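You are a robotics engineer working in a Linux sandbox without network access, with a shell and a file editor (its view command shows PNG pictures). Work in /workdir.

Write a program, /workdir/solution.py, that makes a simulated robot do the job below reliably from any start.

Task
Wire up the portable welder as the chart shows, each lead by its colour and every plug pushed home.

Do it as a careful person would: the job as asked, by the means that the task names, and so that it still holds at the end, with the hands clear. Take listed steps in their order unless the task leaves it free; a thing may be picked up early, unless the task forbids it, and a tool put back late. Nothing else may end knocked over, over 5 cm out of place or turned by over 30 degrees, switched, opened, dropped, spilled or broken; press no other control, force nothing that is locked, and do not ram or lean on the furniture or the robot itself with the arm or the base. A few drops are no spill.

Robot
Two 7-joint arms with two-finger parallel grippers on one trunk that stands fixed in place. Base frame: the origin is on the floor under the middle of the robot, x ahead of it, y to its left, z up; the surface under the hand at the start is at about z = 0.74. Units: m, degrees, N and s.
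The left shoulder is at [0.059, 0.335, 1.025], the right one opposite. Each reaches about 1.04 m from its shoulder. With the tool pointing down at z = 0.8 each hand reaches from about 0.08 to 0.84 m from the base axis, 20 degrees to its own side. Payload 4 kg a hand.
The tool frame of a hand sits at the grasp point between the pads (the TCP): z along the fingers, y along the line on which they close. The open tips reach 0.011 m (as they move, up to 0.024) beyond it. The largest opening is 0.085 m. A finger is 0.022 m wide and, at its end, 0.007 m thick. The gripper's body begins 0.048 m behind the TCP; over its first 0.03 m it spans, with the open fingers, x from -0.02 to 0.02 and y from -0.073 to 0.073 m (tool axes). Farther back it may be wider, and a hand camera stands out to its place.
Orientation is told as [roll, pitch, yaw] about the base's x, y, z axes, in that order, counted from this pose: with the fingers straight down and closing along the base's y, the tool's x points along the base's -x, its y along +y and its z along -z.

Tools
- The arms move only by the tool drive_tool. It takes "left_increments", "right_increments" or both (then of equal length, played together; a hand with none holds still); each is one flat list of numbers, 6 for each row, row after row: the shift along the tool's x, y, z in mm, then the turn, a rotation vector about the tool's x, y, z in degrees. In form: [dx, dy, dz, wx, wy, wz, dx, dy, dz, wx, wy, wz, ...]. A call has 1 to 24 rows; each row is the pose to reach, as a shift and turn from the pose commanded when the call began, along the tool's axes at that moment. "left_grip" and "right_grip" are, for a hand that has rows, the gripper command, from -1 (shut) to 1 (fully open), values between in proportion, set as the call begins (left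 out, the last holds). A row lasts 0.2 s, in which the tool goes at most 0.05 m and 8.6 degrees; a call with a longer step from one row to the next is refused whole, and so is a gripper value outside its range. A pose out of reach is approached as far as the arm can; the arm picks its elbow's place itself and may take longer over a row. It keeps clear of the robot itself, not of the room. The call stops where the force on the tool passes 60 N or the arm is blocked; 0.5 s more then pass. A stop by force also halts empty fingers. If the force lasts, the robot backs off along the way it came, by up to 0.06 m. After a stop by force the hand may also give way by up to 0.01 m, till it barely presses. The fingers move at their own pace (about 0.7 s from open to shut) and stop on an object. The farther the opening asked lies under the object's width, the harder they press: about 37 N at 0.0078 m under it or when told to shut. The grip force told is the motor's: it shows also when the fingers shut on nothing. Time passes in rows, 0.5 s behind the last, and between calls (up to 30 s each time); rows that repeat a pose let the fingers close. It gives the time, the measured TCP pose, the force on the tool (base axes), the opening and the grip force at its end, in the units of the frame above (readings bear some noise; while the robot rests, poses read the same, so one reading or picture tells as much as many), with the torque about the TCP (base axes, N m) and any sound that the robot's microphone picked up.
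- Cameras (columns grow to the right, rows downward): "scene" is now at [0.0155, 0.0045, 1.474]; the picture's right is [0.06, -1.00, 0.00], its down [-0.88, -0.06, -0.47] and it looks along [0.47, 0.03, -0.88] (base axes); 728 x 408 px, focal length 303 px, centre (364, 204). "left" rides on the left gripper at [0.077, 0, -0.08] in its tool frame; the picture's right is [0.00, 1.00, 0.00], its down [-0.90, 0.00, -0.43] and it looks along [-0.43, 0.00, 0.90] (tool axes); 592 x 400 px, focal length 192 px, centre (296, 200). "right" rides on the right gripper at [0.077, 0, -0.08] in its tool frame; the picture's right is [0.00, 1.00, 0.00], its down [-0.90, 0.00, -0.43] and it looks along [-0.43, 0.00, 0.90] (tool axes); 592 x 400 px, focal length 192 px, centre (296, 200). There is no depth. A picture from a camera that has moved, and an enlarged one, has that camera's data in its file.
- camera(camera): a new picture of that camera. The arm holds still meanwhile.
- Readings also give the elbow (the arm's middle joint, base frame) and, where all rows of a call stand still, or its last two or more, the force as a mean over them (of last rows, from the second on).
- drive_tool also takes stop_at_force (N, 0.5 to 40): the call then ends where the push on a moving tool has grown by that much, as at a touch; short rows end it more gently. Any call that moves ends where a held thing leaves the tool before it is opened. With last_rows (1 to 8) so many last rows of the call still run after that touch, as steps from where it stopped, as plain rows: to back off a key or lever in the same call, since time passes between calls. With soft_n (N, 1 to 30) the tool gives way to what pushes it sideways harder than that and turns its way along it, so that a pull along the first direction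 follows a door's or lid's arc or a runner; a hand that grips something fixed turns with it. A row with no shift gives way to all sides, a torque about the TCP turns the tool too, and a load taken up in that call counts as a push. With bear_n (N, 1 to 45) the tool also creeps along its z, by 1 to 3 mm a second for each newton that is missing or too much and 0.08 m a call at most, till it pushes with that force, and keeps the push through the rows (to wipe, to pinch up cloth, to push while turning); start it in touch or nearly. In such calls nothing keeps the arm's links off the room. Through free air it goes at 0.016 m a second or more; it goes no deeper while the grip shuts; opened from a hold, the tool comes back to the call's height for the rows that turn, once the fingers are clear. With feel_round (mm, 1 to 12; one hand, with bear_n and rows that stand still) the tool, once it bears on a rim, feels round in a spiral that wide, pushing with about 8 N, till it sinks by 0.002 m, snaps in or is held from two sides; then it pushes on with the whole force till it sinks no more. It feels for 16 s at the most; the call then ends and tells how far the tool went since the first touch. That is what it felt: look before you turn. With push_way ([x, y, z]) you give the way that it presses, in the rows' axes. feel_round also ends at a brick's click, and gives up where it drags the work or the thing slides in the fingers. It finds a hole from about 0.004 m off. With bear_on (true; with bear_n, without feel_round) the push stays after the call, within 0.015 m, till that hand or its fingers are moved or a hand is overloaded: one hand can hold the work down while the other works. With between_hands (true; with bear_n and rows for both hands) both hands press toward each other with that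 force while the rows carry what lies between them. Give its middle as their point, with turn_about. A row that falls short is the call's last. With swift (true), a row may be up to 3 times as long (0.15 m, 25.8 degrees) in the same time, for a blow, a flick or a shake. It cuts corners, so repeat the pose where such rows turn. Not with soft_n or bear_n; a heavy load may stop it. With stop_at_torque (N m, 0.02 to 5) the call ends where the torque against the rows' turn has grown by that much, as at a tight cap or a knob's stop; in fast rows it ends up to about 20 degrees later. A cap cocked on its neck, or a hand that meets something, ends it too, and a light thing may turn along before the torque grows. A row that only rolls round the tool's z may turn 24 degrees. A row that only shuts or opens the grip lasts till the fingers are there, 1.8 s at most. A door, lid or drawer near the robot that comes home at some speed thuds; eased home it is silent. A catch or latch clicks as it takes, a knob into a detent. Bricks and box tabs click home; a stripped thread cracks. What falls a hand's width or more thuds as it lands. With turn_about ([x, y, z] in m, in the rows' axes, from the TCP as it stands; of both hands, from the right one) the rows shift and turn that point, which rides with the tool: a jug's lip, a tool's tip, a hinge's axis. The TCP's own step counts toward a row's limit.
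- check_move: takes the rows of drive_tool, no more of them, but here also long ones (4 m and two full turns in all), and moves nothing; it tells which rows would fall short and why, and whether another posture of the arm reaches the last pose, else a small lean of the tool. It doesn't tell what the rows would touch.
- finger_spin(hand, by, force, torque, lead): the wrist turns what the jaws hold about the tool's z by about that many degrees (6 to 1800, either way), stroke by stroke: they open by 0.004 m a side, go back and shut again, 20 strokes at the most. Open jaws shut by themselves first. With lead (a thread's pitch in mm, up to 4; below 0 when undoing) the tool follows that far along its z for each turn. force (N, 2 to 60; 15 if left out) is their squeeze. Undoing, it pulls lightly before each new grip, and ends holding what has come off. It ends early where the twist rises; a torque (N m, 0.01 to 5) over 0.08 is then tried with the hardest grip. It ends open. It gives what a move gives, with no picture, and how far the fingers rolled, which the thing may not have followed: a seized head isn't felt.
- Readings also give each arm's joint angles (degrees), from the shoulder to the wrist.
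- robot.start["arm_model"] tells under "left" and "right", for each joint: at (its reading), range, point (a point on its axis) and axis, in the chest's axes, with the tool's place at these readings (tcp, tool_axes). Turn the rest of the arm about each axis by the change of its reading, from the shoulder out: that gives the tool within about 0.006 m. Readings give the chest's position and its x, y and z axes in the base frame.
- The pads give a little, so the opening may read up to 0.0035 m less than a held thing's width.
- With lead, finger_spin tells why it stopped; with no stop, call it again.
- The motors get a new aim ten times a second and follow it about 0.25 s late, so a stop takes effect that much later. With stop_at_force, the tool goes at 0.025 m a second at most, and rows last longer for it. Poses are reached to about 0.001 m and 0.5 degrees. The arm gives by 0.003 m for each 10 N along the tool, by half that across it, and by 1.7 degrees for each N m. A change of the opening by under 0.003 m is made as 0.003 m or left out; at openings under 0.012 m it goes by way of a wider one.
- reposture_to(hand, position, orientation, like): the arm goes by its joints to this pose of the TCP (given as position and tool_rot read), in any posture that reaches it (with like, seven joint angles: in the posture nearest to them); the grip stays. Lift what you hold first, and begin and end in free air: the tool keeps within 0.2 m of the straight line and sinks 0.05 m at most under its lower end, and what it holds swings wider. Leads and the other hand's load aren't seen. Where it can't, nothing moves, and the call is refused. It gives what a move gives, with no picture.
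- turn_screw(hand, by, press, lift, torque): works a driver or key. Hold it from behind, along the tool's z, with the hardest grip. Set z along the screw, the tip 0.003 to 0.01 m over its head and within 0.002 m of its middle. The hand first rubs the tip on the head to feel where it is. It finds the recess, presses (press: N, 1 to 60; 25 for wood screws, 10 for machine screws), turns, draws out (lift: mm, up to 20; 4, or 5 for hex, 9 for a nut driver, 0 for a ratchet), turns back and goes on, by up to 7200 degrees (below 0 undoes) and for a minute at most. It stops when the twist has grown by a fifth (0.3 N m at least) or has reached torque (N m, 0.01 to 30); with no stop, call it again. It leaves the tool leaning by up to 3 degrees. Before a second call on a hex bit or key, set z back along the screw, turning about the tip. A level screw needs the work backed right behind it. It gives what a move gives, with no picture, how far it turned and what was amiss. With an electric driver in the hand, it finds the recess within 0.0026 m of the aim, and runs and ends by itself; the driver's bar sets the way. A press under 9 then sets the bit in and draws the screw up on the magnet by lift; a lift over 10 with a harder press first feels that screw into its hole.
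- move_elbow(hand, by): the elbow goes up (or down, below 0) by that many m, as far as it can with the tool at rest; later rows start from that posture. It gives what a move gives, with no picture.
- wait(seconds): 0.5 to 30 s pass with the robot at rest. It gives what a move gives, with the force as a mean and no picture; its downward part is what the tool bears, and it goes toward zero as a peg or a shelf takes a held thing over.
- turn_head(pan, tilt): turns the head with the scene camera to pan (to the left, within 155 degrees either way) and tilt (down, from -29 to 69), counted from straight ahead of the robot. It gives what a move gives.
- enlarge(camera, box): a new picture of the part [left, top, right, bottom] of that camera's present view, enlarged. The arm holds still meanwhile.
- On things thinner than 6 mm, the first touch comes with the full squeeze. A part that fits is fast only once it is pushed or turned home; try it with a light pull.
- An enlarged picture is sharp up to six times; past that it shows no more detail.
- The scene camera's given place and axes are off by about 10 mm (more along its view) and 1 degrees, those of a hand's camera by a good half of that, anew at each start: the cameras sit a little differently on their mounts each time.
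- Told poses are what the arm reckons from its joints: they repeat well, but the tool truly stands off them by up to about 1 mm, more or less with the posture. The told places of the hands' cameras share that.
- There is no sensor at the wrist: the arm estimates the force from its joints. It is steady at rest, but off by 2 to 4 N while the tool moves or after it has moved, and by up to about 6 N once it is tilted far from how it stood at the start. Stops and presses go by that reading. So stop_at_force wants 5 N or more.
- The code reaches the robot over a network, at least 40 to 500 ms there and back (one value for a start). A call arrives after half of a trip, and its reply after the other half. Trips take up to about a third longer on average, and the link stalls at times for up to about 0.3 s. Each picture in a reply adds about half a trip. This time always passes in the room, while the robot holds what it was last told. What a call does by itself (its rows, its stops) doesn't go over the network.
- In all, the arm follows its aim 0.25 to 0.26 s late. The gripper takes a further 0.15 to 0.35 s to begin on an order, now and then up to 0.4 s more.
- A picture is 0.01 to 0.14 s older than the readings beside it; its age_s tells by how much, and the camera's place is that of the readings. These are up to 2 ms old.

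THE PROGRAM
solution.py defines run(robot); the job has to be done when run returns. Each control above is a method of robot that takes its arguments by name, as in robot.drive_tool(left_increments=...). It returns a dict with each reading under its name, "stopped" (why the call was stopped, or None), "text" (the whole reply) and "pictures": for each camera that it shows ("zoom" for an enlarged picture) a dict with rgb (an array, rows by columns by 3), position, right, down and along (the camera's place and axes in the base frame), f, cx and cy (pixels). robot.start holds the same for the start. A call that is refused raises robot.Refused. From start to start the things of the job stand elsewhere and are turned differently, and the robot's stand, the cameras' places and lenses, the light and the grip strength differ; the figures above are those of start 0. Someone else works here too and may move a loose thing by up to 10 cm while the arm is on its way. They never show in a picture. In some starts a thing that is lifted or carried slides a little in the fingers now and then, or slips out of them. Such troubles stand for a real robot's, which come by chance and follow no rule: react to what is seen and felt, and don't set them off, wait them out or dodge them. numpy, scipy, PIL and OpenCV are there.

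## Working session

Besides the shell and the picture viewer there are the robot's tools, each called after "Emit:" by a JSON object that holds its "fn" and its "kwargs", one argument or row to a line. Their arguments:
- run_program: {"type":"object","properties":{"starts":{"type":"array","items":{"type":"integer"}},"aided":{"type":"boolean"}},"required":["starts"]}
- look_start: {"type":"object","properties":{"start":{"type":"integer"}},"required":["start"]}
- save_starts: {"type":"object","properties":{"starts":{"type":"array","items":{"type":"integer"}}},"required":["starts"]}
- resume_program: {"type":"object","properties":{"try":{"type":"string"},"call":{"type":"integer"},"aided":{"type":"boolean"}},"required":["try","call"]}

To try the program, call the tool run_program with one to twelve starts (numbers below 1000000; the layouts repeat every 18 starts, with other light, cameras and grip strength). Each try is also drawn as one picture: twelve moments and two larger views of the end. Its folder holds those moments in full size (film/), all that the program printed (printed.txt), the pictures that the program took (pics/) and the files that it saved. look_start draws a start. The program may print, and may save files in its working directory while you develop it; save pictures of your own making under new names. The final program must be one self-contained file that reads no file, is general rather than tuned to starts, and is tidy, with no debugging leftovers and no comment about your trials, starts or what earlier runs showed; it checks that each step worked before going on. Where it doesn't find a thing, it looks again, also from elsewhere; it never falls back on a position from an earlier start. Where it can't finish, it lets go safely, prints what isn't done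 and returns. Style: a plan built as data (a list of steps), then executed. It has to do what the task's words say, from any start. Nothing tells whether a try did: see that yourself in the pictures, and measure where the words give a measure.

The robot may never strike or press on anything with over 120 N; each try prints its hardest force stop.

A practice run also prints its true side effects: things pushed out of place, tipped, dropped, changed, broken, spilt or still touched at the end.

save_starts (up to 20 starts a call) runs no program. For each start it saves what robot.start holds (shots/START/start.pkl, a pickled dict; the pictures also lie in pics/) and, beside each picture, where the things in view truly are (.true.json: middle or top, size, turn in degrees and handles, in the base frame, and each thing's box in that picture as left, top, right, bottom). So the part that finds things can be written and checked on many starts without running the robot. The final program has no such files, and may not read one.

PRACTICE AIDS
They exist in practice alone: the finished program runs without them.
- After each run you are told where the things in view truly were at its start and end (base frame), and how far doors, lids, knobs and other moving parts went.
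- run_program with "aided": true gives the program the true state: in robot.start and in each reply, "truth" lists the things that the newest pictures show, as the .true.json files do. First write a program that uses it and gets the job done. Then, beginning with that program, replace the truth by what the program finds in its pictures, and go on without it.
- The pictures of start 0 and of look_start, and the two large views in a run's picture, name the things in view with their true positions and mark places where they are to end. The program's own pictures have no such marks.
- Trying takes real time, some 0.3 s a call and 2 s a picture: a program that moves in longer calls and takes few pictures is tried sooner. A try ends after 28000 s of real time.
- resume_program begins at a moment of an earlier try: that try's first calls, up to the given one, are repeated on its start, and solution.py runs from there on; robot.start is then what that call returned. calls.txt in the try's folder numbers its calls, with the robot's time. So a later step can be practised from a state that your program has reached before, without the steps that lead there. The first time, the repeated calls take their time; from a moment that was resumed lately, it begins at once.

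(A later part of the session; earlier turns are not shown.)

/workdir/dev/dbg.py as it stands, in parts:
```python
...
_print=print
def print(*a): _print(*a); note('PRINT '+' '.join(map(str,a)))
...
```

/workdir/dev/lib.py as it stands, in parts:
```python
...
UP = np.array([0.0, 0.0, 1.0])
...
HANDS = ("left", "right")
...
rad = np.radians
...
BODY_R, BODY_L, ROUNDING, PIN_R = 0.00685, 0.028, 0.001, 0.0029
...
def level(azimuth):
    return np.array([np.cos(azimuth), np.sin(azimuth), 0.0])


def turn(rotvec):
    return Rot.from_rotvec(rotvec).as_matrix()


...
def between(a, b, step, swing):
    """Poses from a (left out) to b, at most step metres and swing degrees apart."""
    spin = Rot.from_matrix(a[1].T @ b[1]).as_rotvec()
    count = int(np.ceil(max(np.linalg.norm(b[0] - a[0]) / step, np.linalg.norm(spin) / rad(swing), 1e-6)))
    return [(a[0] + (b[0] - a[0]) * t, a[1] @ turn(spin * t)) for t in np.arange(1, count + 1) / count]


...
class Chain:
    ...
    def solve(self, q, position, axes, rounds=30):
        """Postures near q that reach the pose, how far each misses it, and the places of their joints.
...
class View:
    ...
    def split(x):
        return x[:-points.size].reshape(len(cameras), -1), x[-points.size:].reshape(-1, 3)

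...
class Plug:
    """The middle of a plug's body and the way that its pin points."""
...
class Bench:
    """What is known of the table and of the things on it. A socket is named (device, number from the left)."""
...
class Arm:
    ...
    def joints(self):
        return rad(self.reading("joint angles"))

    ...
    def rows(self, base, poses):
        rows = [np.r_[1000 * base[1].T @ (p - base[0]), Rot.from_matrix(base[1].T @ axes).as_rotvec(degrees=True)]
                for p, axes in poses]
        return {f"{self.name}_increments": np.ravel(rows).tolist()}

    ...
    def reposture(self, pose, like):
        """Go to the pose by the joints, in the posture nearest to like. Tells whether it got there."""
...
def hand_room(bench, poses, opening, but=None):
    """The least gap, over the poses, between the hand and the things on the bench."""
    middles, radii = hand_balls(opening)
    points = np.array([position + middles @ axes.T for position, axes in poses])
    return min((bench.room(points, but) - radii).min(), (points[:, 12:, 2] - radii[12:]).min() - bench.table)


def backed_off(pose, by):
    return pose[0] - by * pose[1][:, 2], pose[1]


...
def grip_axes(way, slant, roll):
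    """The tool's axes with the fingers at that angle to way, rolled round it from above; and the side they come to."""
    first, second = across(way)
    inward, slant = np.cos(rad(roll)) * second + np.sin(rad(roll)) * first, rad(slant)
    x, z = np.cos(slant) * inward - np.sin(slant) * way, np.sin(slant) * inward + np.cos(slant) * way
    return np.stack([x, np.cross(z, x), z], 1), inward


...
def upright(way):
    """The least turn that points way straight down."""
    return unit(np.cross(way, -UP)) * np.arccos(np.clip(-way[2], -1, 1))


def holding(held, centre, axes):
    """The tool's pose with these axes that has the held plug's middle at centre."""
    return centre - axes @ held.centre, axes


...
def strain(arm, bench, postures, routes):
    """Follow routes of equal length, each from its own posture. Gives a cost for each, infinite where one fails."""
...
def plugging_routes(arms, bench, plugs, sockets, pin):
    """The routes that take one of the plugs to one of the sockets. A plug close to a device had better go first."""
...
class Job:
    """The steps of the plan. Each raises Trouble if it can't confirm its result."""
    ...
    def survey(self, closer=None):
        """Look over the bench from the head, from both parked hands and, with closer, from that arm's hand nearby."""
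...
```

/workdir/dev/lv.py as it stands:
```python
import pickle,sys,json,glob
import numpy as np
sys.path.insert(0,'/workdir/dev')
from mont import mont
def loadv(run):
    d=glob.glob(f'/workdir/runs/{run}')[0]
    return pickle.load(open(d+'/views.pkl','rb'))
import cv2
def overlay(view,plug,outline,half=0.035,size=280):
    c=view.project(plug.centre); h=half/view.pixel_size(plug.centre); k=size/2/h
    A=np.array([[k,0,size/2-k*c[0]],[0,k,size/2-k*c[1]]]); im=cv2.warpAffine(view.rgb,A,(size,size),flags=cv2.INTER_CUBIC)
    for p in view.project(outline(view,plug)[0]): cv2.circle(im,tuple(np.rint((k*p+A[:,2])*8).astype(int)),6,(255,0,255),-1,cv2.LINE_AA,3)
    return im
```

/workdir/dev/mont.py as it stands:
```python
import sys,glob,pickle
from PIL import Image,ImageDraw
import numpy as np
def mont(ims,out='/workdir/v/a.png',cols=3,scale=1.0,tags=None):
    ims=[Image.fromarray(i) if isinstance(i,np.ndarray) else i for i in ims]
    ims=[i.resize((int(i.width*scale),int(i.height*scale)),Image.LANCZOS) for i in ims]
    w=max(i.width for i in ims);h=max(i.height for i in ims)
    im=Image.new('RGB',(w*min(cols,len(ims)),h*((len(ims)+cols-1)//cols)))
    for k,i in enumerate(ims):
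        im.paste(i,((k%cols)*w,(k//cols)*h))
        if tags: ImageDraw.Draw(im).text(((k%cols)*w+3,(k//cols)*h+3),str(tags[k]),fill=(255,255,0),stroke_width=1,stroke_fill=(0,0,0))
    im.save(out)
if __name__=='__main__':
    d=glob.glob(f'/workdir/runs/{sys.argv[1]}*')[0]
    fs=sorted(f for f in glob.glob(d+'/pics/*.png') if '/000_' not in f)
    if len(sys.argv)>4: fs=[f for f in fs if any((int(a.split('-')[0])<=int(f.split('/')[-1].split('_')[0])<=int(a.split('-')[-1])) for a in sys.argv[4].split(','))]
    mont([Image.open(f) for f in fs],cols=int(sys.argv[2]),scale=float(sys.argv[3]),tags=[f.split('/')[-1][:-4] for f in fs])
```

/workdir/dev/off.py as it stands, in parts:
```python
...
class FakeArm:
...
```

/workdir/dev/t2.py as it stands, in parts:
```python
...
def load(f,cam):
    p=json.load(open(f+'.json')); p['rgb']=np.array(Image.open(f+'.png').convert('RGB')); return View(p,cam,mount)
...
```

```bash
cd /workdir; ls; ls runs 2>/dev/null | tail -30; ls shots | head -30; cd dev; cat lg.py mv.py sv.py off.py t28.py t29.py t26.py
```

```text
dev
pics
runs
shots
solution.py
start0
v
012_start5
013_start4
014_start4
015_start4
016_start3
017_start1
018_start1
019_start1
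020_start4
021_start4
022_start0
022_start13
022_start2
022_start3
022_start4
022_start7
023_start1
023_start10
023_start11
023_start12
023_start14
023_start15
023_start16
023_start2
023_start5
023_start6
023_start8
023_start9
024_start1
025_start8
0
1
10
11
12
13
14
15
16
17
2
3
4
5
6
7
8
9
# lg.py RUN [full]: short log
import sys,glob,re
for d in sorted(glob.glob(f'/workdir/runs/{sys.argv[1]}'+('' if 'start' in sys.argv[1] else '*'))):
    print('==',d.split('/')[-1])
    for l in open(d+'/log.txt'):
        t=l.split()
        if len(sys.argv)>2:
            if re.search(sys.argv[2],l): print(l.rstrip()[:190])
        elif len(t)>1 and t[1] not in('bench','chart','expect','carried','socket','held','close','grip','touch','hole','plugs'): print(l.rstrip()[:170])
# mv.py cols scale RUN:n,n RUN:n ...
from sh import *
ims=[];tags=[]
for a in sys.argv[3:]:
    name,sel=a.split(':'); V=loadv(name)
    for n in [n for a in sel.split(',') for n in range(int(a.split('-')[0]),int(a.split('-')[-1])+1) if n<len(V)]:
        ims.append(drawn(V[n])); tags.append(f"{name[4:]} {n} {V[n]['by']} {V[n]['t']:.0f}")
mont(ims,cols=int(sys.argv[1]),scale=float(sys.argv[2]),tags=tags)
# sv.py RUN... : survey scene views
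import sys
from lv import *
ims=[];tags=[]
cam=sys.argv[3]
for run in sys.argv[4:]:
    name,_,sel=run.partition(':')
    V=loadv(name); S=[(i,v) for i,v in enumerate(V) if v['by']=='survey' and (v['cam']==cam or cam=='all')]
    if sel: S=[S[int(k)] for k in sel.split(',')]
    for i,v in S: ims.append(v['rgb']); tags.append(f"{name} #{i} t={v['t']:.0f}")
mont(ims,cols=int(sys.argv[1]),scale=float(sys.argv[2]),tags=tags)
# offline helpers: bench + arms from a saved survey
import sys,time
from sh import *
class FakeArm:
    def __init__(s,st,name):
        s.name,s.side=name,SIDE[name]; s.chain=Chain(st['arm_model'][name],np.array(st['chest position'])); s.shoulder=s.chain.points[1]
def survey_of(name,k,refind=False):
    V=loadv(name); S=[i for i,v in enumerate(V) if v['by']=='survey' and v['cam']=='scene']; i=S[int(k)]
    views=[mkview(v) for v in V[i:i+3]]; b0=V[i]['bench']; b=Bench(b0['table'],dict(b0['sockets']),dict(b0['yaws'])); b.filled=dict(b0['filled'])
    if refind:
        for d in BLOCKS:
            t=time.time(); old=b.middle(d),b.yaws[d]
            if find_again(views,b,d) or time.time()-t>0.8: print('   ',name,k,d,'moved',(1000*(b.middle(d)-old[0])).round(1),np.degrees(b.yaws[d]-old[1]).round(1),f'{time.time()-t:.1f}s')
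    for colour in HUE:
        seated=[b.seated(s,colour) for s,o in b.filled.items() if o==colour]
        loose=find_plugs(views,colour,b.table,seated)[:2-len(seated)] if len(seated)<2 else []
        b.loose+=loose; b.cords[colour]=[trace_cord(views,p,b.table) for p in seated+loose]
    st=pickle.load(open(f"../shots/{int(name.split('start')[1])%18}/start.pkl",'rb'))
    return views,b,[FakeArm(st,h) for h in HANDS],len(S)
from off import *
np.set_printoptions(precision=3,suppress=True)
for name,k in (('023_start15',1),('023_start15',14),('023_start15',16),('023_start12',1)):
    views,b,arms,n=survey_of(name,k)
    plugs=[p for p in b.loose if p.colour=='red']; print(name,k,[(p.centre,p.way,b.device_room(p.centre)) for p in plugs],b.sockets['stylus',0],np.degrees(b.yaws['stylus']),b.sockets['welder',3])
    G=grasps_for(b,plugs[0]); print('  grasps',[(g.style,round(g.cost,1)) for g in G[:3]])
    for g in G[:2]:
        o=carry_options(b,raised(g.pose,LIFT),plugs[0].seen_from(g.pose),('stylus',0),.0297); print('  options',[round(c,1) for c,_ in o])
    R=sorted(plugging_routes(arms,b,plugs,[('stylus',0)],.0297),key=lambda r:r.cost); print('  routes',[(r.arm.name,round(r.cost,1)) for r in R[:5]],len(R))
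from off import *
import glob,os
np.set_printoptions(precision=2,suppress=True)
for d in sorted(glob.glob('/workdir/runs/02[23]_start*')):
    name=os.path.basename(d); V=loadv(name); S=[i for i,v in enumerate(V) if v['by']=='survey' and v['cam']=='scene']
    states=[]
    for i in S:
        j=next((j for j in range(i,len(V)) if V[j]['by']!='survey'),None)
        if j: states.append((V[i]['bench'],V[j]['bench']))
    for (a0,a),(b0,b) in zip(states,states[1:]):
        new=[(s,c) for s,c in b0['filled'].items() if s not in a0['filled']]
        if new and list(b0['filled'].values()).count(new[0][1])==1:
            s,c=new[0]; B=Bench(b['table'],b['sockets'],b['yaws']); after=[p for p in b['loose'] if p[0]==c]; bef=[p for p in a['loose'] if p[0]==c]
            if after and len(bef)==2:
                A=Plug(*after[0]); B.filled=b['filled']; B.loose=[A]; G=grasps_for(B,A); rooms=sorted(B.device_room(p[1]) for p in bef); m=np.mean([p[1] for p in bef],0)
                along=(B.sockets[s]-m)@bef[0][2]; ra=B.device_room(A.centre)
                if ra<0.085: print(name[2:],c,s,'rooms',np.array(rooms)*1000//1,'socket ahead %.2f'%along,'after %.0f'%(1000*ra),'moved',((A.centre-m)[:2]*1000).round(),'g',round(G[0].cost,1) if G else None)
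from off import *
np.set_printoptions(precision=3,suppress=True)
ims=[]
for name,k,colour in (('022_start2',1,'blue'),('022_start2',2,'blue'),('022_start2',3,'blue'),('022_start2',8,'red'),('022_start2',9,'red'),('022_start2',11,'red'),('022_start7',3,'yellow'),('022_start7',8,'blue'),('022_start2',6,'red')):
    views,b,arms,n=survey_of(name,k,refind=(k==11))
    plugs=[p for p in b.loose if p.colour==colour]; print(name,k,[(p.centre,p.way) for p in plugs])
    t1=time.time(); F=sorted(fetching_routes(arms,b,plugs),key=lambda r:r.cost); print('  ',len(F),f'{time.time()-t1:.1f}s')
    im=views[0].rgb.copy()
    for r in F[:1]:
        print('  ',round(r.cost,1),round(r.grasp.cost,1),r.arm.name,r.grasp.length,r.grasp.style,r.grasp.plug.centre,r.grasp.plug.way,r.carrying[-1][0])
        held=r.grasp.plug.seen_from(r.grasp.pose)
        P=np.array([r.grasp.plug.centre]+[held.carried_to(p).centre for p in r.carrying])
        cv2.polylines(im,[np.rint(views[0].project(P)).astype(np.int32)],False,(255,0,255),2)
        e=held.carried_to(r.carrying[-1]); e.centre[2]=b.table
        cv2.arrowedLine(im,*[tuple(np.rint(views[0].project(q)).astype(int).tolist()) for q in (e.centre,e.centre+0.05*unit(e.way*[1,1,0])*np.sign(r.grasp.length or 1))],(0,0,0),2)
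    ims.append(im)
mont(ims,cols=3,scale=0.7)
```

```bash
cd /workdir/dev; python3 sv.py 3 0.85 scene 023_start9:0 023_start12:0 023_start15:0 023_start2:0 022_start7:0 023_start1:0
```

```text
(no output)
```

View /workdir/v/a.png

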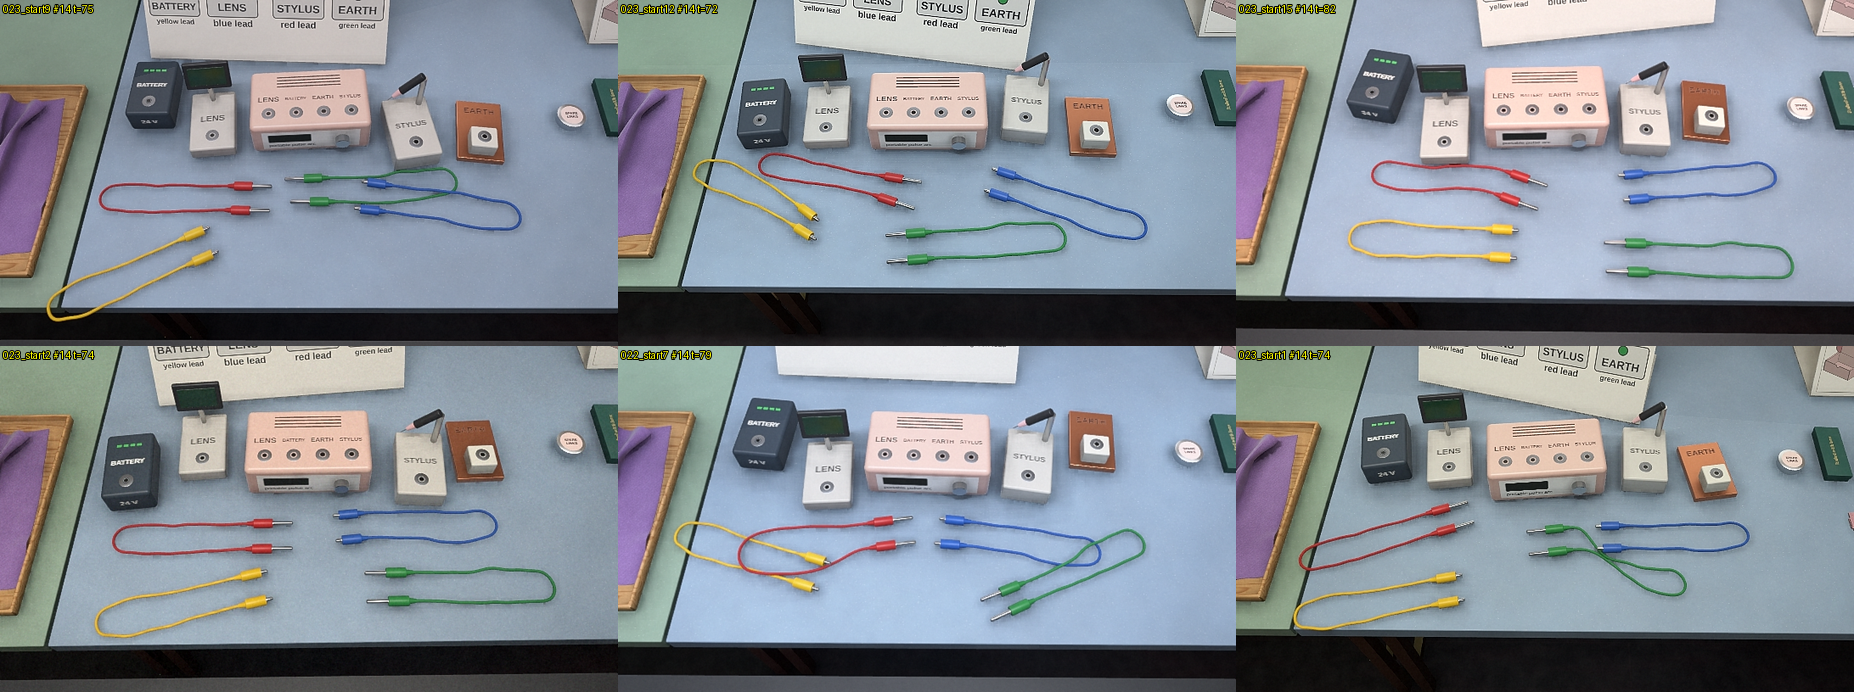

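```bash
cd /workdir/dev; for r in 022_start2 022_start7 023_start2 023_start12 023_start15 023_start8; do python3 lg.py $r 'socket=None|PRINT|plugs' | grep -B1 -A1 -E 'socket=None|==' | grep -v '^--' | sed 's/route arm=//; s/socket=None //; s/gcost.*//' | cut -c1-140; done
```

```text
== 022_start2
74 plugs blue p0=[0.347 -0.041 0.747 -0.075 0.997 0.001] p1=[0.388 -0.038 0.747 -0.090 0.996 0.026]
148 plugs blue p0=[0.400 -0.029 0.748 -0.038 0.998 -0.041]
157 left style=(70, 0, 0.03) at=[0.398 -0.110 0.834] 
182 plugs blue p0=[0.402 -0.087 0.747 0.378 -0.926 0.011]
190 right style=(50, -16, 0.03) at=[0.366 0.114 0.746] 
215 plugs blue p0=[0.402 -0.051 0.747 -0.009 -1.000 -0.020]
223 right style=(70, 0, 0.03) at=[0.414 0.144 0.746] 
249 plugs blue
266 plugs blue p0=[0.446 -0.096 0.748 0.938 -0.343 -0.041]
276 right style=(70, -8, 0.03) at=[0.359 -0.038 0.760] 
301 PRINT the blue lead is not connected after 6 attempts
301 plugs red p0=[0.377 0.089 0.747 0.078 -0.992 0.103] p1=[0.334 0.088 0.747 0.015 -1.000 -0.001]
313 left style=(70, 0, 0.03) at=[0.333 0.142 0.743] 
340 plugs red p0=[0.271 -0.001 0.747 0.015 -1.000 -0.005] p1=[0.384 0.079 0.747 0.357 -0.934 -0.023]
392 plugs red p0=[0.417 -0.035 0.747 -0.059 -0.996 0.059]
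403 right style=(70, 8, 0.03) at=[0.421 0.121 0.840] 
432 plugs red p0=[0.416 -0.065 0.747 -0.087 -0.996 0.012]
443 left style=(50, 30, 0.03) at=[0.407 0.108 0.809] 
447 PRINT red lead: it is not where it was seen
455 plugs red p0=[0.416 -0.065 0.747 -0.088 -0.996 0.006]
465 right style=(70, -105, 0.03) at=[0.405 0.111 0.820] 
494 plugs red p0=[0.466 -0.421 0.753 -0.304 -0.907 0.291]
506 right style=(90, 0, 0.03) at=[0.466 -0.421 0.753] 
534 PRINT the red lead is not connected after 6 attempts
586 plugs green p0=[0.293 -0.097 0.747 -0.602 0.798 -0.016]
602 left style=(70, 0, 0.03) at=[0.325 -0.140 0.746] 
634 plugs green p0=[0.275 -0.172 0.747 -0.936 0.352 0.002]
== 022_start7
79 plugs red p0=[0.340 0.081 0.748 0.148 -0.989 -0.003] p1=[0.379 0.087 0.748 0.149 -0.989 0.026]
256 plugs yellow p0=[0.387 0.143 0.748 -0.080 -0.996 0.047]
264 right style=(70, 0, 0.03) at=[0.413 0.222 0.785] 
290 plugs yellow p0=[0.310 0.100 0.748 -0.997 -0.077 0.020]
506 plugs blue p0=[0.399 0.005 0.748 -0.316 0.948 0.025]
516 right style=(70, 0, 0.03) at=[0.443 -0.087 0.870] 
542 plugs blue p0=[0.311 -0.036 0.752 -0.941 -0.252 -0.226]
== 023_start2
74 plugs blue p0=[0.387 -0.037 0.748 -0.089 0.996 0.003] p1=[0.347 -0.041 0.748 -0.082 0.997 0.008]
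146 plugs blue p0=[0.400 -0.033 0.748 -0.076 0.997 0.016]
156 left style=(70, 0, 0.03) s=0.150 at=[0.399 -0.111 0.834] 
184 plugs blue p0=[0.383 -0.161 0.747 -0.017 -1.000 -0.024]
193 right style=(70, 0, 0.03) s=0.186 at=[0.372 0.022 0.744] 
223 plugs blue p0=[0.301 -0.067 0.748 -0.081 -0.997 -0.019]
== 023_start12
72 plugs red p0=[0.386 0.079 0.748 -0.345 -0.939 0.002] p1=[0.424 0.072 0.748 -0.173 -0.985 -0.011]
140 plugs red p0=[0.431 0.048 0.749 -0.450 -0.892 -0.040]
149 left style=(50, 30, 0.03) s=0.186 at=[0.557 0.122 0.823] 
178 plugs red p0=[0.357 0.039 0.748 -0.611 -0.792 -0.002]
424 plugs blue p0=[0.454 -0.108 0.748 0.643 -0.766 0.005]
432 right style=(70, 0, 0.03) s=0.162 at=[0.386 0.035 0.747] 
462 plugs blue p0=[0.346 -0.084 0.748 -0.510 -0.860 0.008]
542 plugs green p0=[0.277 0.021 0.748 -0.207 0.978 0.024] p1=[0.293 0.015 0.748 -0.286 0.958 0.021]
550 right style=(70, 0, 0.03) s=-0.042 at=[0.305 -0.025 0.746] 
577 plugs green p0=[0.293 -0.001 0.748 0.060 0.998 0.026] p1=[0.267 -0.015 0.748 -0.324 0.946 0.024]
587 right style=(70, 0, 0.03) s=-0.054 at=[0.286 -0.066 0.745] 
614 plugs green
== 023_start15
82 plugs red p0=[0.343 0.019 0.750 -0.204 -0.925 -0.322] p1=[0.381 0.005 0.747 -0.341 -0.939 -0.043]
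150 plugs red p0=[0.391 -0.007 0.749 -0.519 -0.838 -0.167]
160 right style=(70, 0, 0.03) s=0.150 at=[0.427 0.055 0.856] 
192 plugs red p0=[0.419 -0.072 0.747 -0.255 -0.967 0.000]
207 left style=(70, 0, 0.03) s=0.186 at=[0.372 0.017 0.867] 
242 plugs red p0=[0.411 -0.062 0.747 -0.384 -0.923 -0.016]
257 left style=(70, 0, 0.03) s=0.186 at=[0.382 0.020 0.856] 
294 plugs red p0=[0.393 -0.035 0.747 0.885 -0.466 0.005]
334 right style=(70, 0, 0.03) s=0.000 at=[0.393 -0.035 0.747] 
368 plugs red p0=[0.489 -0.379 0.747 0.940 -0.338 0.052]
383 right style=(90, 0, 0.03) s=0.000 at=[0.489 -0.379 0.747] 
420 plugs red p0=[0.297 -0.143 0.749 0.640 -0.741 -0.204]
430 left style=(70, 0, 0.03) s=-0.042 at=[0.270 -0.112 0.758] 
467 plugs red p0=[0.331 -0.102 0.748 0.728 0.685 -0.031]
478 left style=(70, 0, 0.03) s=0.042 at=[0.302 -0.131 0.751] 
512 PRINT the red lead is not connected after 8 attempts
878 plugs red p0=[0.335 -0.045 0.748 0.817 -0.569 -0.096]
901 left style=(70, 0, 0.03) s=0.000 at=[0.335 -0.045 0.748] 
942 plugs red p0=[0.324 -0.185 0.747 0.636 -0.772 -0.015]
966 left style=(70, 0, 0.03) s=0.000 at=[0.324 -0.185 0.747] 
1005 plugs red p0=[0.302 -0.225 0.747 0.407 -0.913 -0.020]
1028 left style=(70, 0, 0.03) s=0.000 at=[0.302 -0.225 0.747] 
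1067 plugs red p0=[0.280 -0.256 0.747 0.059 -0.998 -0.015]
1078 left style=(70, 0, 0.03) s=0.000 at=[0.280 -0.256 0.747] 
1111 plugs red p0=[0.333 -0.268 0.747 0.423 -0.906 -0.026]
1135 left style=(70, 0, 0.03) s=0.000 at=[0.333 -0.268 0.747] 
1174 plugs red p0=[0.298 -0.236 0.747 0.333 -0.943 -0.024]
1193 left style=(70, 0, 0.03) s=0.000 at=[0.298 -0.236 0.747] 
1232 plugs red p0=[0.279 -0.257 0.747 0.040 -0.999 -0.022]
1243 left style=(70, 0, 0.03) s=0.000 at=[0.279 -0.257 0.747] 
1275 plugs red p0=[0.334 -0.269 0.747 0.433 -0.901 -0.025]
1299 left style=(70, 0, 0.03) s=0.000 at=[0.334 -0.269 0.747] 
1338 PRINT the red lead is not connected after 8 attempts
== 023_start8
74 plugs red p0=[0.499 0.124 0.747 0.012 -1.000 0.009] p1=[0.459 0.123 0.747 -0.002 -0.999 0.043]
```

```bash
cd /workdir/dev; python3 sv.py 4 0.65 scene 023_start15:1,2,3,4,5,6,7,8,14,15,16,17; python3 -c "
import pickle;s=pickle.load(open('../shots/15/start.pkl','rb'));print(s['arm_model']['right']['range'],s['arm_model']['left']['range']);print(s['arm_model']['right']['point'],s['arm_model']['right']['tcp'])"
```

```text
[[-175.0, 175.0], [-126.0, 126.0], [-175.0, 175.0], [2.0, 145.0], [-175.0, 175.0], [-117.0, 117.0], [-175.0, 175.0]] [[-175.0, 175.0], [-126.0, 126.0], [-175.0, 175.0], [2.0, 145.0], [-175.0, 175.0], [-117.0, 117.0], [-175.0, 175.0]]
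[[0.06, -0.33, -0.1284], [0.0565, -0.3341, 0.0], [0.133, -0.409, 0.1812], [0.2105, -0.4746, 0.3656], [0.3762, -0.3481, 0.3701], [0.462, -0.286, 0.3709], [0.4619, -0.2859, 0.2034]] [0.4619, -0.2859, 0.0613]
```

View /workdir/v/a.png

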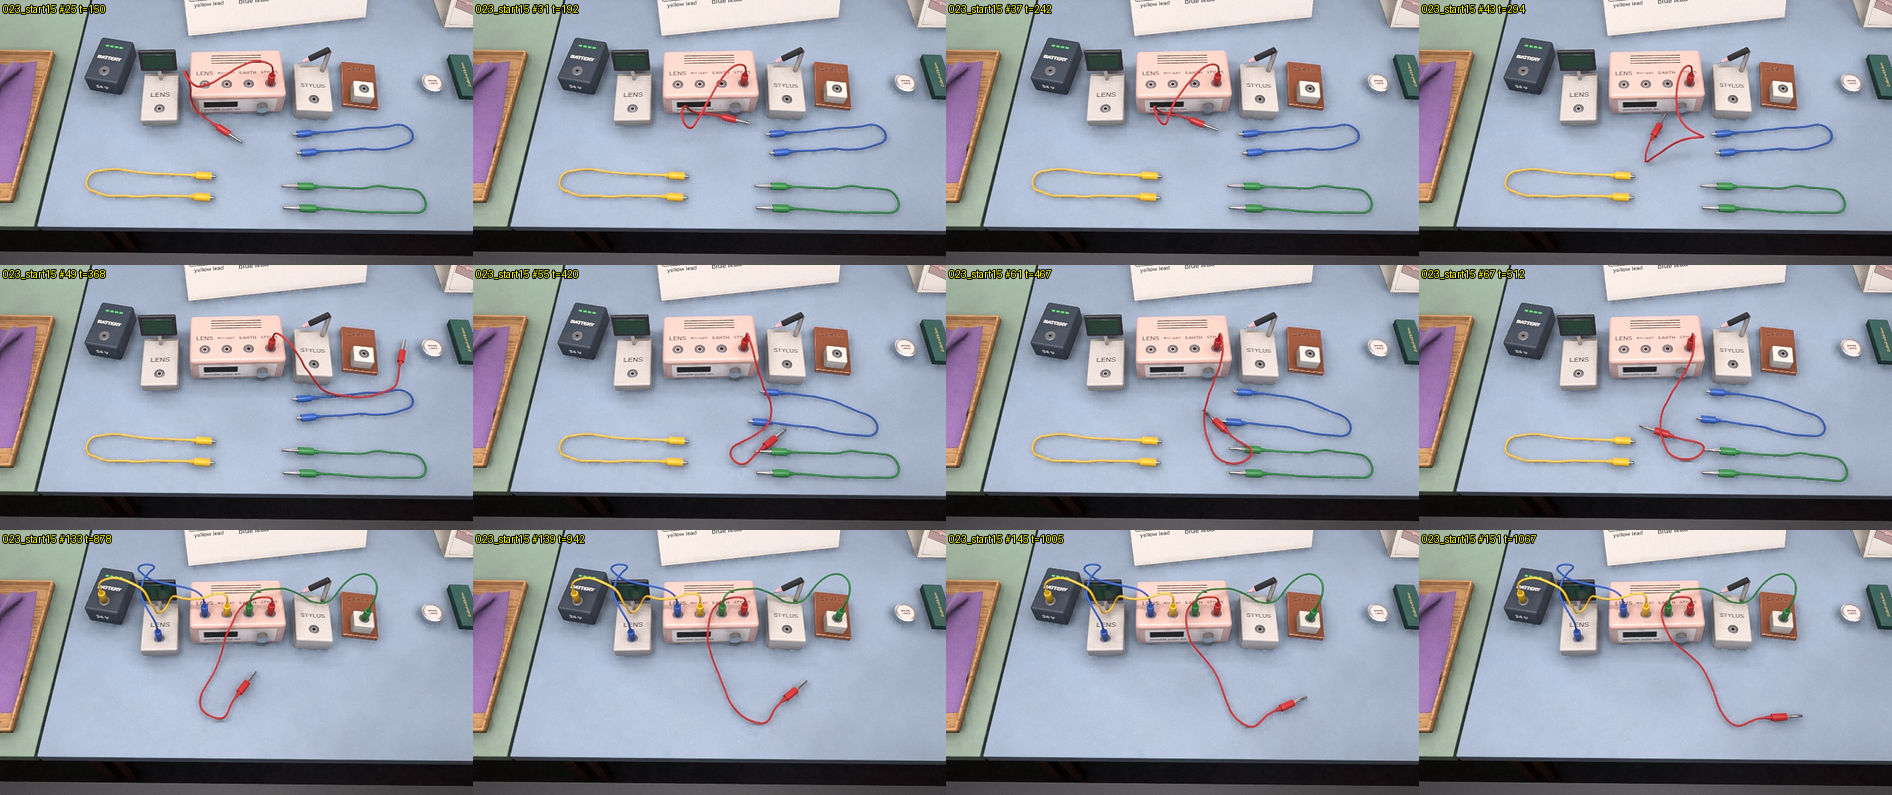

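```bash
cd /workdir/dev; cat sh.py lv.py | head -60; cat > t30.py <<'E'
from off import *
import glob,os
np.set_printoptions(precision=2,suppress=True)
H=list(range(-105,106,15))
print(' '*34,' '.join(f'{h:4d}' for h in H))
for d in sorted(glob.glob('/workdir/runs/02[23]_start*'),key=lambda s:int(s.split('start')[1])):
    name=os.path.basename(d); V=loadv(name); i=[i for i,v in enumerate(V) if v['by']=='survey'][0]
    if name=='022_start2': continue
    b0=V[i]['bench']; b=Bench(b0['table'],dict(b0['sockets']),dict(b0['yaws']))
    st=pickle.load(open(f"../shots/{int(name.split('start')[1])%18}/start.pkl",'rb')); arms=[FakeArm(st,h) for h in HANDS]
    for s in [('battery',0),('lens',0),('stylus',0),('earth',0)]:
        b.filled={o:'red' for o in b.sockets if o!=s}
        row=[]
        for h in H:
            axes,_=grip_axes(level(rad(h+180)),78,0); axes=turn(upright(level(rad(h+180))))@axes
            held=Plug('red',np.array([0.0,0,0.016]),axes.T@-UP)
            pose=holding(held,b.sockets[s]+UP*BODY_L/2,axes)
            room=hand_room(b,[backed_off(pose,x) for x in (0,.02,.05)],0.024)
            c=''
            for a in arms:
                seeds=rad([[bb,sh,sw,110,w,p,r] for bb in (-60,0,60) for sh in (10,50) for sw in (-70,0,70) for w in(-60,60) for p in (-60,60) for r in (0,)])
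                q,miss,_=a.chain.solve(seeds,*pose)
                ok=miss<0.002
                cost=strain(a,b,q[ok],[[pose]]*ok.sum()).min() if ok.any() else np.inf
                c+=(a.name[0].upper() if cost<1 else a.name[0] if np.isfinite(cost) else '.')
            row.append(('  ' if room>0.001 else ' #')+c)
        if s[0] in('lens','stylus'): print(f'{name[9:]:3} {s[0]:8} {b.sockets[s][0]:.2f} {b.sockets[s][1]:5.2f} y{np.degrees(b.yaws[s[0]]):4.0f}    ',' '.join(row))
E
python3 t30.py
```

```text
# usage: sh.py RUN numbers(a-b,c) cols scale  -> views with overlays
from lv import *
exec(open('/workdir/dev/lib.py').read())
PIN=dict(red=.03,green=.03,blue=.0095,yellow=.0095)
def mkview(v,mounts=None): return View(v,v['cam'],mounts or v['mounts'],v['hinges'])
def pose_of(v,mounts=None):
    seat=v['seat'][v['cam']]; w=mkview(v,mounts); P,R=set_right(w.told,w.hinges,w.mounts[v['cam']][6:]); axes=R@seat[1].T; return P-axes@seat[0],axes
def drawn(v):
    w=mkview(v); im=v['rgb'].copy()
    for tag,p in v.get('show',[]):
        if p:
            for q in w.project(outline(w,p[1][None],p[2][None],plug_shape(PIN[p[0]] if tag=='held' else None))[0][0]): cv2.circle(im,tuple(np.rint(q*8).astype(int)),10,(255,0,255),-1,cv2.LINE_AA,3)
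    if v['by']=='survey' and 0:
        pass
    return im
if __name__=='__main__':
    V=loadv(sys.argv[1]); ns=[n for a in sys.argv[2].split(',') for n in range(int(a.split('-')[0]),int(a.split('-')[-1])+1) if n<len(V)]
    mont([drawn(V[n]) for n in ns],cols=int(sys.argv[3]),scale=float(sys.argv[4]),tags=[f"{n} {V[n]['by']}" for n in ns])
import pickle,sys,json,glob
import numpy as np
sys.path.insert(0,'/workdir/dev')
from mont import mont
def loadv(run):
    d=glob.glob(f'/workdir/runs/{run}')[0]
    return pickle.load(open(d+'/views.pkl','rb'))
import cv2
def overlay(view,plug,outline,half=0.035,size=280):
    c=view.project(plug.centre); h=half/view.pixel_size(plug.centre); k=size/2/h
    A=np.array([[k,0,size/2-k*c[0]],[0,k,size/2-k*c[1]]]); im=cv2.warpAffine(view.rgb,A,(size,size),flags=cv2.INTER_CUBIC)
    for p in view.project(outline(view,plug)[0]): cv2.circle(im,tuple(np.rint((k*p+A[:,2])*8).astype(int)),6,(255,0,255),-1,cv2.LINE_AA,3)
    return im
                                   -105  -90  -75  -60  -45  -30  -15    0   15   30   45   60   75   90  105
0   lens     0.44  0.17 y   8      #..  #..  #..  #..  #..  #..   ..   .r   lr   lr  #lr  #lr  #..  #..  #..
0   stylus   0.50 -0.14 y   8      #..  #..  #..  #..  #..  #lr  #LR   Lr   L.   l.  #.r  #.r  #..  #..  #.r
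1   lens     0.57  0.18 y   8      #..  #..  #..  #l.  #l.   lr   lr   lr  #lr  #lr  #..  #..  #..  #..  #..
1   stylus   0.57 -0.14 y  -4      #..  #..  #..  #..  #lr  #LR   LR   Lr   Lr   lr   .R  #.r  #..  #..  #..
2   lens     0.48  0.18 y   3      #..  #..  #..  #..  #..  #.r  #.r   .r  #lr  #lr  #..  #..  #..  #..  #..
2   stylus   0.43 -0.15 y  -3      #..  #..  #..  #lr  #LR   LR   Lr   L.   l.   ..   l.   .r  #.R  #.r  #..
3   lens     0.55  0.08 y  -1      #..  #..  #..  #l.  #lr  #lr   lr   lr   lr   lr  #lr  #lr  #..  #..  #..
3   stylus   0.60 -0.24 y  -7      #..  #..  #..  #..  #LR  #LR   LR   Lr   lr  #.r  #..  #..  #..  #.r  #.r
4   lens     0.45  0.18 y  -0      #..  #..  #l.  #l.   ..   ..   ..   .r   lr   lr  #lr  #lr  #..  #..  #..
4   stylus   0.50 -0.14 y  -8      #..  #..  #..  #..  #..  #lr  #LR   Lr   L.   l.   .r  #.R  #..  #..  #..
5   lens     0.47  0.17 y   2      #..  #..  #..  #..  #l.  #.r   .r   .r   lr  #lr  #lr  #lr  #..  #..  #..
5   stylus   0.46 -0.14 y  -0      #..  #..  #..  #LR  #LR   LR   LR   Lr   L.   l.   l.  #.r  #.r  #..  #..
6   lens     0.46  0.17 y   8      #..  #..  #..  #l.  #l.   .r   .r   .r  #lr  #lr  #lr  #..  #..  #..  #..
6   stylus   0.45 -0.13 y   2      #..  #..  #..  #lr  #LR   LR   LR   Lr   L.   l.   l.  #.r  #..  #..  #..
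7   lens     0.42  0.17 y   3      #..  #..  #l.   l.   ..   ..   ..   .r   lr   lr  #lr  #lr  #..  #..  #..
7   stylus   0.44 -0.13 y  -9      #..  #..  #..  #lr  #lR  #LR   LR   Lr   L.   ..   l.   .r  #.R  #.r  #..
8   lens     0.55  0.18 y  -0      #..  #..  #..  #..  #l.  #lr  #lr   lr   lr   lr  #lr  #lr  #..  #..  #..
8   stylus   0.55 -0.14 y  -0      #..  #..  #..  #LR   LR   LR   LR   Lr   Lr   lr   .r  #.R  #.r  #..  #..
9   lens     0.46  0.18 y   6      #..  #..  #l.   l.   l.   .r   ..   .r   lr  #lr  #lr  #..  #..  #..  #..
9   stylus   0.45 -0.02 y  -4      #..  #..  #..  #lr  #lR  #lR  #lR  #LR  #Lr  #L.  #L.  #lr  #.r  #..  #..
10  lens     0.45  0.17 y  -0      #..  #..  #..  #..  #..  #..   ..   .r   lr   lr  #lr  #lr  #..  #..  #..
10  stylus   0.45 -0.14 y  -8      #..  #..  #..  #LR   LR   LR   LR   Lr   L.   ..   l.   .r  #.r  #..  #..
11  lens     0.45  0.17 y  -4      #..  #..  #..  #..  #..  #..   ..   .r   lr   lr  #lr  #lr  #..  #..  #..
11  stylus   0.45 -0.15 y   2      #..  #..  #..  #lr  #LR   LR   Lr   L.   l.   ..   ..   .r   .R  #.r  #..
12  lens     0.50  0.18 y   3      #..  #..  #..  #..  #l.  #.r   .r   lr   lr  #lr  #lr  #..  #..  #..  #..
12  stylus   0.51 -0.13 y  -7      #..  #..  #..  #..  #lr  #LR  #LR   Lr   L.   l.  #.r  #..  #..  #..  #.r
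13  lens     0.52  0.17 y  -0      #..  #..  #..  #..  #..  #lr   .r   lr  #lr  #lr  #lr  #..  #..  #..  #..
13  stylus   0.51 -0.14 y  -6      #..  #..  #..  #..  #lr  #LR   LR   Lr   L.   l.  #.r  #..  #..  #..  #.r
14  lens     0.50  0.08 y  14      #..  #..  #..  #..  #lr   lr   lr   lr   lr  #lr  #lr  #..  #..  #..  #..
14  stylus   0.51 -0.24 y   4      #..  #..  #..  #..  #LR  #LR   Lr   L.   l.   ..  #.r  #..  #..  #..  #.r
15  lens     0.43  0.12 y   3      #..  #l.   l.   l.   .r   ..   .r   lr   lr   lr  #lr  #lr  #..  #..  #..
15  stylus   0.45 -0.18 y  -1      #..  #..  #..  #lr  #LR   LR   Lr   L.   ..   ..   ..   .r  #.r  #..  #..
16  lens     0.55  0.23 y   2      #..  #..  #..  #l.  #l.   l.   lr   lr   lr   lr  #lr  #..  #..  #..  #..
16  stylus   0.56 -0.10 y  -2      #..  #..  #..  #lr  #LR   LR   LR   LR   Lr   Lr   lr  #.r  #..  #..  #..
```

```bash
cd /workdir/dev; cat x2.py | head -50; python3 t28.py; grep -n -E "t=8[78][0-9]|87[0-9]\.[0-9]|88[0-9]\.[0-9]|89[0-9]\.[0-9]" ../runs/023_start15/calls.txt | cut -c1-260 | head -30
```

```text
def note(*a,**k): pass
def run(robot):
    s=robot.start; hand=min(HANDS,key=lambda h:s[h+'_gripper_width']); st=[s]
    def pose(): return np.array(st[0][hand+'_position']),Rot.from_euler('xyz',st[0][hand+'_tool_rot'],degrees=True).as_matrix()@TOOL_DOWN
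    p0,R0=pose(); f=unit(R0[:,2]*[1,1,0]); B=np.array([f,np.cross(UP,f),UP]); F0=np.array(s[hand+'_ft_force']); T0=np.array(s[hand+'_wrist_torque']); c=[0]
    def go(dz,n=2,rest=2,**k):
        R=pose()[1]
        rows=[np.r_[R.T@UP*dz*min(i+1,n)/n,0,0,0] for i in range(n+rest)]
        st[0]=r=robot.drive_tool(**{hand+'_increments':np.ravel(rows).tolist()},**k); p,R=pose()
        print(dz,'t',r['time_s'],'at',(1000*B@(p-p0)).round(1),'F',(B@(r[hand+'_ft_force']-F0)).round(1),'w',r[hand+'_gripper_width'],r.get('heard',''),(r['stopped'] or ''),{a:b for a,b in k.items() if a not in('push_way','turn_about')})
        return r
    def truth(name='yellow plug'):
        r=robot.camera(camera=hand); print('   ',[[v for k,v in t.items() if k in('center','centre','position','top','middle','pos')] or t for t in r['truth'] if name in t['name']])
    def way(): return dict(push_way=(pose()[1].T@-UP).tolist(),turn_about=[-0.027,0,0.025])
    def grip(w): return go(0,n=1,rest=1,**{hand+'_grip':2*w/0.085-1})
    exec(EXP)
EXP='''
print(s[hand+'_grasp_force'],[t for t in robot.camera(camera=hand)['truth'] if 'yellow plug' in t['name']][:1])
grip(0.024); truth()
go(24,n=3)
grip(0); truth()
robot.enlarge(camera=hand,box=[196,130,396,265])
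for n in (15,25,35):
    go(0,n=1,rest=7,bear_n=n,soft_n=3,**way()); truth()
robot.enlarge(camera=hand,box=[196,130,396,265])
go(0,n=1,rest=5,bear_n=2,soft_n=3,**way())
grip(0.024); truth()
go(10)
'''
023_start15 1 [(array([ 0.391, -0.007,  0.749]), array([-0.519, -0.838, -0.167]), np.float64(0.026731611251576613))] [ 0.446 -0.184  0.781] -0.7938602070958831 [ 0.461 -0.096  0.813]
  grasps []
  routes [] 0
023_start15 14 [(array([ 0.335, -0.045,  0.748]), array([ 0.817, -0.569, -0.096]), np.float64(0.08388586269201427))] [ 0.446 -0.184  0.781] -0.7938602070958831 [ 0.461 -0.096  0.813]
  grasps [((78, 0, 0.03), np.float64(0.0)), ((70, 0, 0.03), np.float64(0.3)), ((78, 8, 0.03), np.float64(0.4))]
  options [0.0, 1.5, 0.2, 1.7, 0.2, 1.7, 0.4, 1.9, 0.4, 1.9, 0.6, 2.1, 0.9, 2.4]
  options [0.0, 1.5, 0.2, 1.7, 0.2, 1.7, 0.4, 1.9, 0.4, 1.9, 0.6, 2.1, 0.9, 2.4]
  routes [('left', np.float64(4.4)), ('left', np.float64(4.5)), ('left', np.float64(4.8)), ('left', np.float64(5.2)), ('left', np.float64(5.7))] 5
023_start15 16 [(array([ 0.302, -0.225,  0.747]), array([ 0.407, -0.913, -0.02 ]), np.float64(0.1188563192758922))] [ 0.446 -0.184  0.781] -0.7938602070958831 [ 0.461 -0.096  0.813]
  grasps [((78, 0, 0.03), np.float64(0.0)), ((70, 0, 0.03), np.float64(0.3)), ((78, 0, 0.022), np.float64(0.5))]
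  options [0.0, 1.5, 0.2, 1.7, 0.2, 1.7, 0.4, 1.9, 0.4, 1.9, 0.6, 2.1, 0.9, 2.4]
  options [0.0, 1.5, 0.2, 1.7, 0.2, 1.7, 0.4, 1.9, 0.4, 1.9, 0.6, 2.1, 0.9, 2.4]
  routes [('left', np.float64(3.5)), ('left', np.float64(3.6)), ('left', np.float64(3.7)), ('left', np.float64(4.6)), ('left', np.float64(5.6))] 5
023_start12 1 [(array([0.431, 0.048, 0.749]), array([-0.45 , -0.892, -0.04 ]), np.float64(0.03017681018973004))] [ 0.514 -0.135  0.781] -6.937884412853181 [ 0.501 -0.043  0.812]
  grasps []
  routes [] 0
393:393 870.4 s drive_tool
394:394 870.7 s enlarge
395:395 875.9 s reposture_to
396:396 877.9 s drive_tool
397:397 878.2 s enlarge
398:398 878.7 s enlarge
399:399 879.2 s enlarge
400:400 891.9 s reposture_to
401:401 892.2 s check_move
402:402 894.2 s reposture_to
403:403 894.6 s check_move
404:404 895.6 s reposture_to
405:405 895.9 s check_move
406:406 897.7 s reposture_to
407:407 898.1 s check_move
```

```bash
cd /workdir/dev; cat > res.py <<'E'

# practice harness: rebuild the job's state from a saved survey, for resume_program
def revive(robot,name,k,survey=True):
    V=_pk.load(open(f'/workdir/runs/{name}/views.pkl','rb')); i=[i for i,v in enumerate(V) if v['by']=='survey' and v['cam']=='scene'][k]
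    now=robot.start
    class P:
        start=_pk.load(open(f"/workdir/shots/{int(name.split('start')[1])%18}/start.pkl",'rb'))
        def __getattr__(s,a): return getattr(robot,a)
    job=Job(P()); rig=job.rig; rig.mounts.update(V[i]['mounts'])
    for h,a in rig.arms.items(): a.seat=V[i]['seat'][h]
    rig.state=robot.wait(seconds=0.5); rig.scene=robot.camera(camera='scene')['pictures']['scene']
    b0=V[i]['bench']; job.bench=Bench(b0['table'],dict(b0['sockets']),dict(b0['yaws'])); job.bench.filled=dict(b0['filled'])
    job.chart={'blue':(0,'lens'),'yellow':(1,'battery'),'green':(2,'earth'),'red':(3,'stylus')}
    if survey: job.survey()
    return job
E
cat > x3.py <<'E'
def _run(robot):
    job=revive(robot,'023_start15',14); b=job.bench
    plugs=[p for p in b.loose if p.colour=='red']
    R=sorted(plugging_routes(job.arms,b,plugs,[('stylus',0)],.0297),key=lambda r:r.cost)
    for r in R[:5]:
        arm=r.arm; ok=arm.reposture(r.entry,r.posture)
        poses=[arm.pose]
        for w in r.picking+r.carrying: poses+=between(poses[-1],w,1.0,60.0)
        try: t=robot.check_move(**arm.rows(poses[0],poses[1:]))['text']
        except robot.Refused as e: t='REFUSED '+str(e)
        _print(arm.name,round(r.cost,1),ok,np.degrees(r.posture).round(),np.degrees(arm.joints).round(),len(poses)-1,'head',np.degrees(np.arctan2(*poses[-1][1][1::-1,2])).round(),'\n   ',t[:700])
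        q=arm.joints[None]; out=[]
        for p in poses[1:]:
            q,m,J=arm.chain.solve(q,*p,rounds=4); out.append((np.degrees(q[0]).round().astype(int).tolist(),J[0,5].round(2).tolist()))
        if r is R[0]:
            for k,o in enumerate(out): _print('     ',k+1,o)
E
cat lib.py dbg.py res.py x3.py > ../solution.py
```

```text
(no output)
```

Emit:
{"fn": "resume_program", "kwargs": {
  "try": "023_start15",
  "call": 396
}}

```text
start 15: the program ran to its end; ended at 895 s after 7 calls; force stops 0; side effects: none; picture: runs/026_start15/film.png
truly, at the start (base frame, m): yellow lead middle [0.283, 0.152, 0.743]; yellow plug middle [0.258, 0.031, 0.747], turned -172.0 degrees; yellow plug middle [0.298, 0.029, 0.747], turned -170.0 degrees; blue lead middle [0.38, -0.288, 0.743]; blue plug middle [0.347, -0.169, 0.747], turned -167.0 degrees; blue plug middle [0.386, -0.164, 0.747], turned -130.0 degrees; red lead middle [0.38, 0.132, 0.743]; red plug middle [0.34, 0.01, 0.747], turned 164.0 degrees; red plug middle [0.377, -0.004, 0.747], turned -25.0 degrees; green lead middle [0.258, -0.28, 0.743]; green plug middle [0.24, -0.147, 0.747], turned -15.0 degrees; green plug middle [0.28, -0.147, 0.747], turned -10.0 degrees; lens stand middle [0.457, 0.121, 0.795], turned -88.0 degrees; battery pack middle [0.53, 0.23, 0.765], turned -100.0 degrees; earth block middle [0.501, -0.291, 0.76], turned -97.0 degrees; stylus stand middle [0.475, -0.185, 0.797], turned -92.0 degrees
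truly, at the end (base frame, m): yellow lead middle [0.477, 0.113, 0.844]; yellow plug middle [0.499, 0.234, 0.805], turned -60.0 degrees; yellow plug middle [0.457, -0.011, 0.826], turned -21.0 degrees; blue lead middle [0.493, 0.12, 0.849]; blue plug middle [0.456, 0.031, 0.826], turned -167.0 degrees; blue plug middle [0.426, 0.12, 0.782], turned 87.0 degrees; red lead middle [0.371, -0.012, 0.786]; red plug middle [0.461, -0.095, 0.816], turned 18.0 degrees; red plug middle [0.343, -0.05, 0.747], turned -125.0 degrees; green lead middle [0.5, -0.191, 0.831]; green plug middle [0.472, -0.287, 0.784], turned 172.0 degrees; green plug middle [0.459, -0.053, 0.816], turned -180.0 degrees; portable welder middle [0.48, -0.031, 0.776], turned -88.0 degrees; pink mailer left inner wall middle [0.36, -0.548, 0.741], turned to 0.0 degrees (shut 90.0, open 0.0); pink mailer left wall top middle [0.36, -0.58, 0.741], turned to 0.0 degrees (shut 90.0, open 0.0); pink mailer left outer wall middle [0.36, -0.612, 0.741], turned to -0.0 degrees (shut 90.0, open 0.0)
truly, parts that move: pink mailer left inner wall turns from 90 (shut) to 0 (open) degrees: 0 at the start, 0 to 0 on the way, 0 at the end; pink mailer left wall top turns from 90 (shut) to 0 (open) degrees: 0 at the start, 0 to 0 on the way, 0 at the end; pink mailer left outer wall turns from 90 (shut) to 0 (open) degrees: -0 at the start, -0 to -0 on the way, -0 at the end
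left 5.2 True [ 12.  38. -77.  79.  37.  91. 128.] [ 12.  37. -76.  79.  36.  90. 129.] 22 head -1.0 
    left hand would fall short: row 17, 18, 19, 20, 21, 22 (row 17: joint 7 at its end (1 is at the shoulder); short by 0.002 m and 61.0 degrees; another posture of the arm reaches the last pose)
      1 ([8, 42, -73, 98, 43, 68, 123], [0.33, -0.0, 1.25])
      2 ([10, 49, -62, 111, 57, 46, 113], [0.33, 0.03, 1.13])
      3 ([15, 54, -54, 111, 65, 39, 107], [0.33, 0.02, 1.07])
      4 ([10, 47, -65, 107, 52, 50, 117], [0.33, 0.02, 1.16])
      5 ([12, 48, -62, 102, 46, 54, 109], [0.35, -0.0, 1.17])
      6 ([13, 49, -60, 98, 40, 56, 101], [0.37, -0.01, 1.17])
      7 ([12, 50, -58, 95, 34, 56, 94], [0.4, -0.01, 1.16])
      8 ([9, 50, -57, 95, 29, 53, 86], [0.42, 0.01, 1.16])
      9 ([6, 50, -57, 97, 24, 46, 78], [0.43, 0.03, 1.15])
      10 ([2, 49, -56, 102, 20, 37, 70], [0.42, 0.06, 1.14])
      11 ([-1, 48, -55, 109, 16, 24, 63], [0.4, 0.1, 1.12])
      12 ([-1, 45, -52, 118, 12, 7, 55], [0.37, 0.12, 1.1])
      13 ([2, 43, -48, 127, 6, -13, 48], [0.33, 0.14, 1.08])
      14 ([11, 44, -42, 136, -4, -36, 43], [0.27, 0.14, 1.06])
      15 ([24, 48, -40, 141, -17, -62, 37], [0.21, 0.12, 1.04])
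      16 ([38, 55, -41, 140, -34, -84, 28], [0.16, 0.09, 1.01])
      17 ([50, 61, -42, 133, -50, -98, 21], [0.11, 0.03, 0.98])
      18 ([58, 66, -42, 120, -63, -106, 18], [0.08, -0.04, 0.95])
      19 ([63, 71, -40, 104, -73, -112, 19], [0.06, -0.11, 0.92])
      20 ([66, 73, -39, 90, -70, -108, 29], [0.07, -0.18, 0.92])
      21 ([61, 72, -37, 89, -66, -104, 32], [0.12, -0.18, 0.92])
      22 ([62, 79, -35, 86, -64, -103, 29], [0.12, -0.18, 0.87])
```

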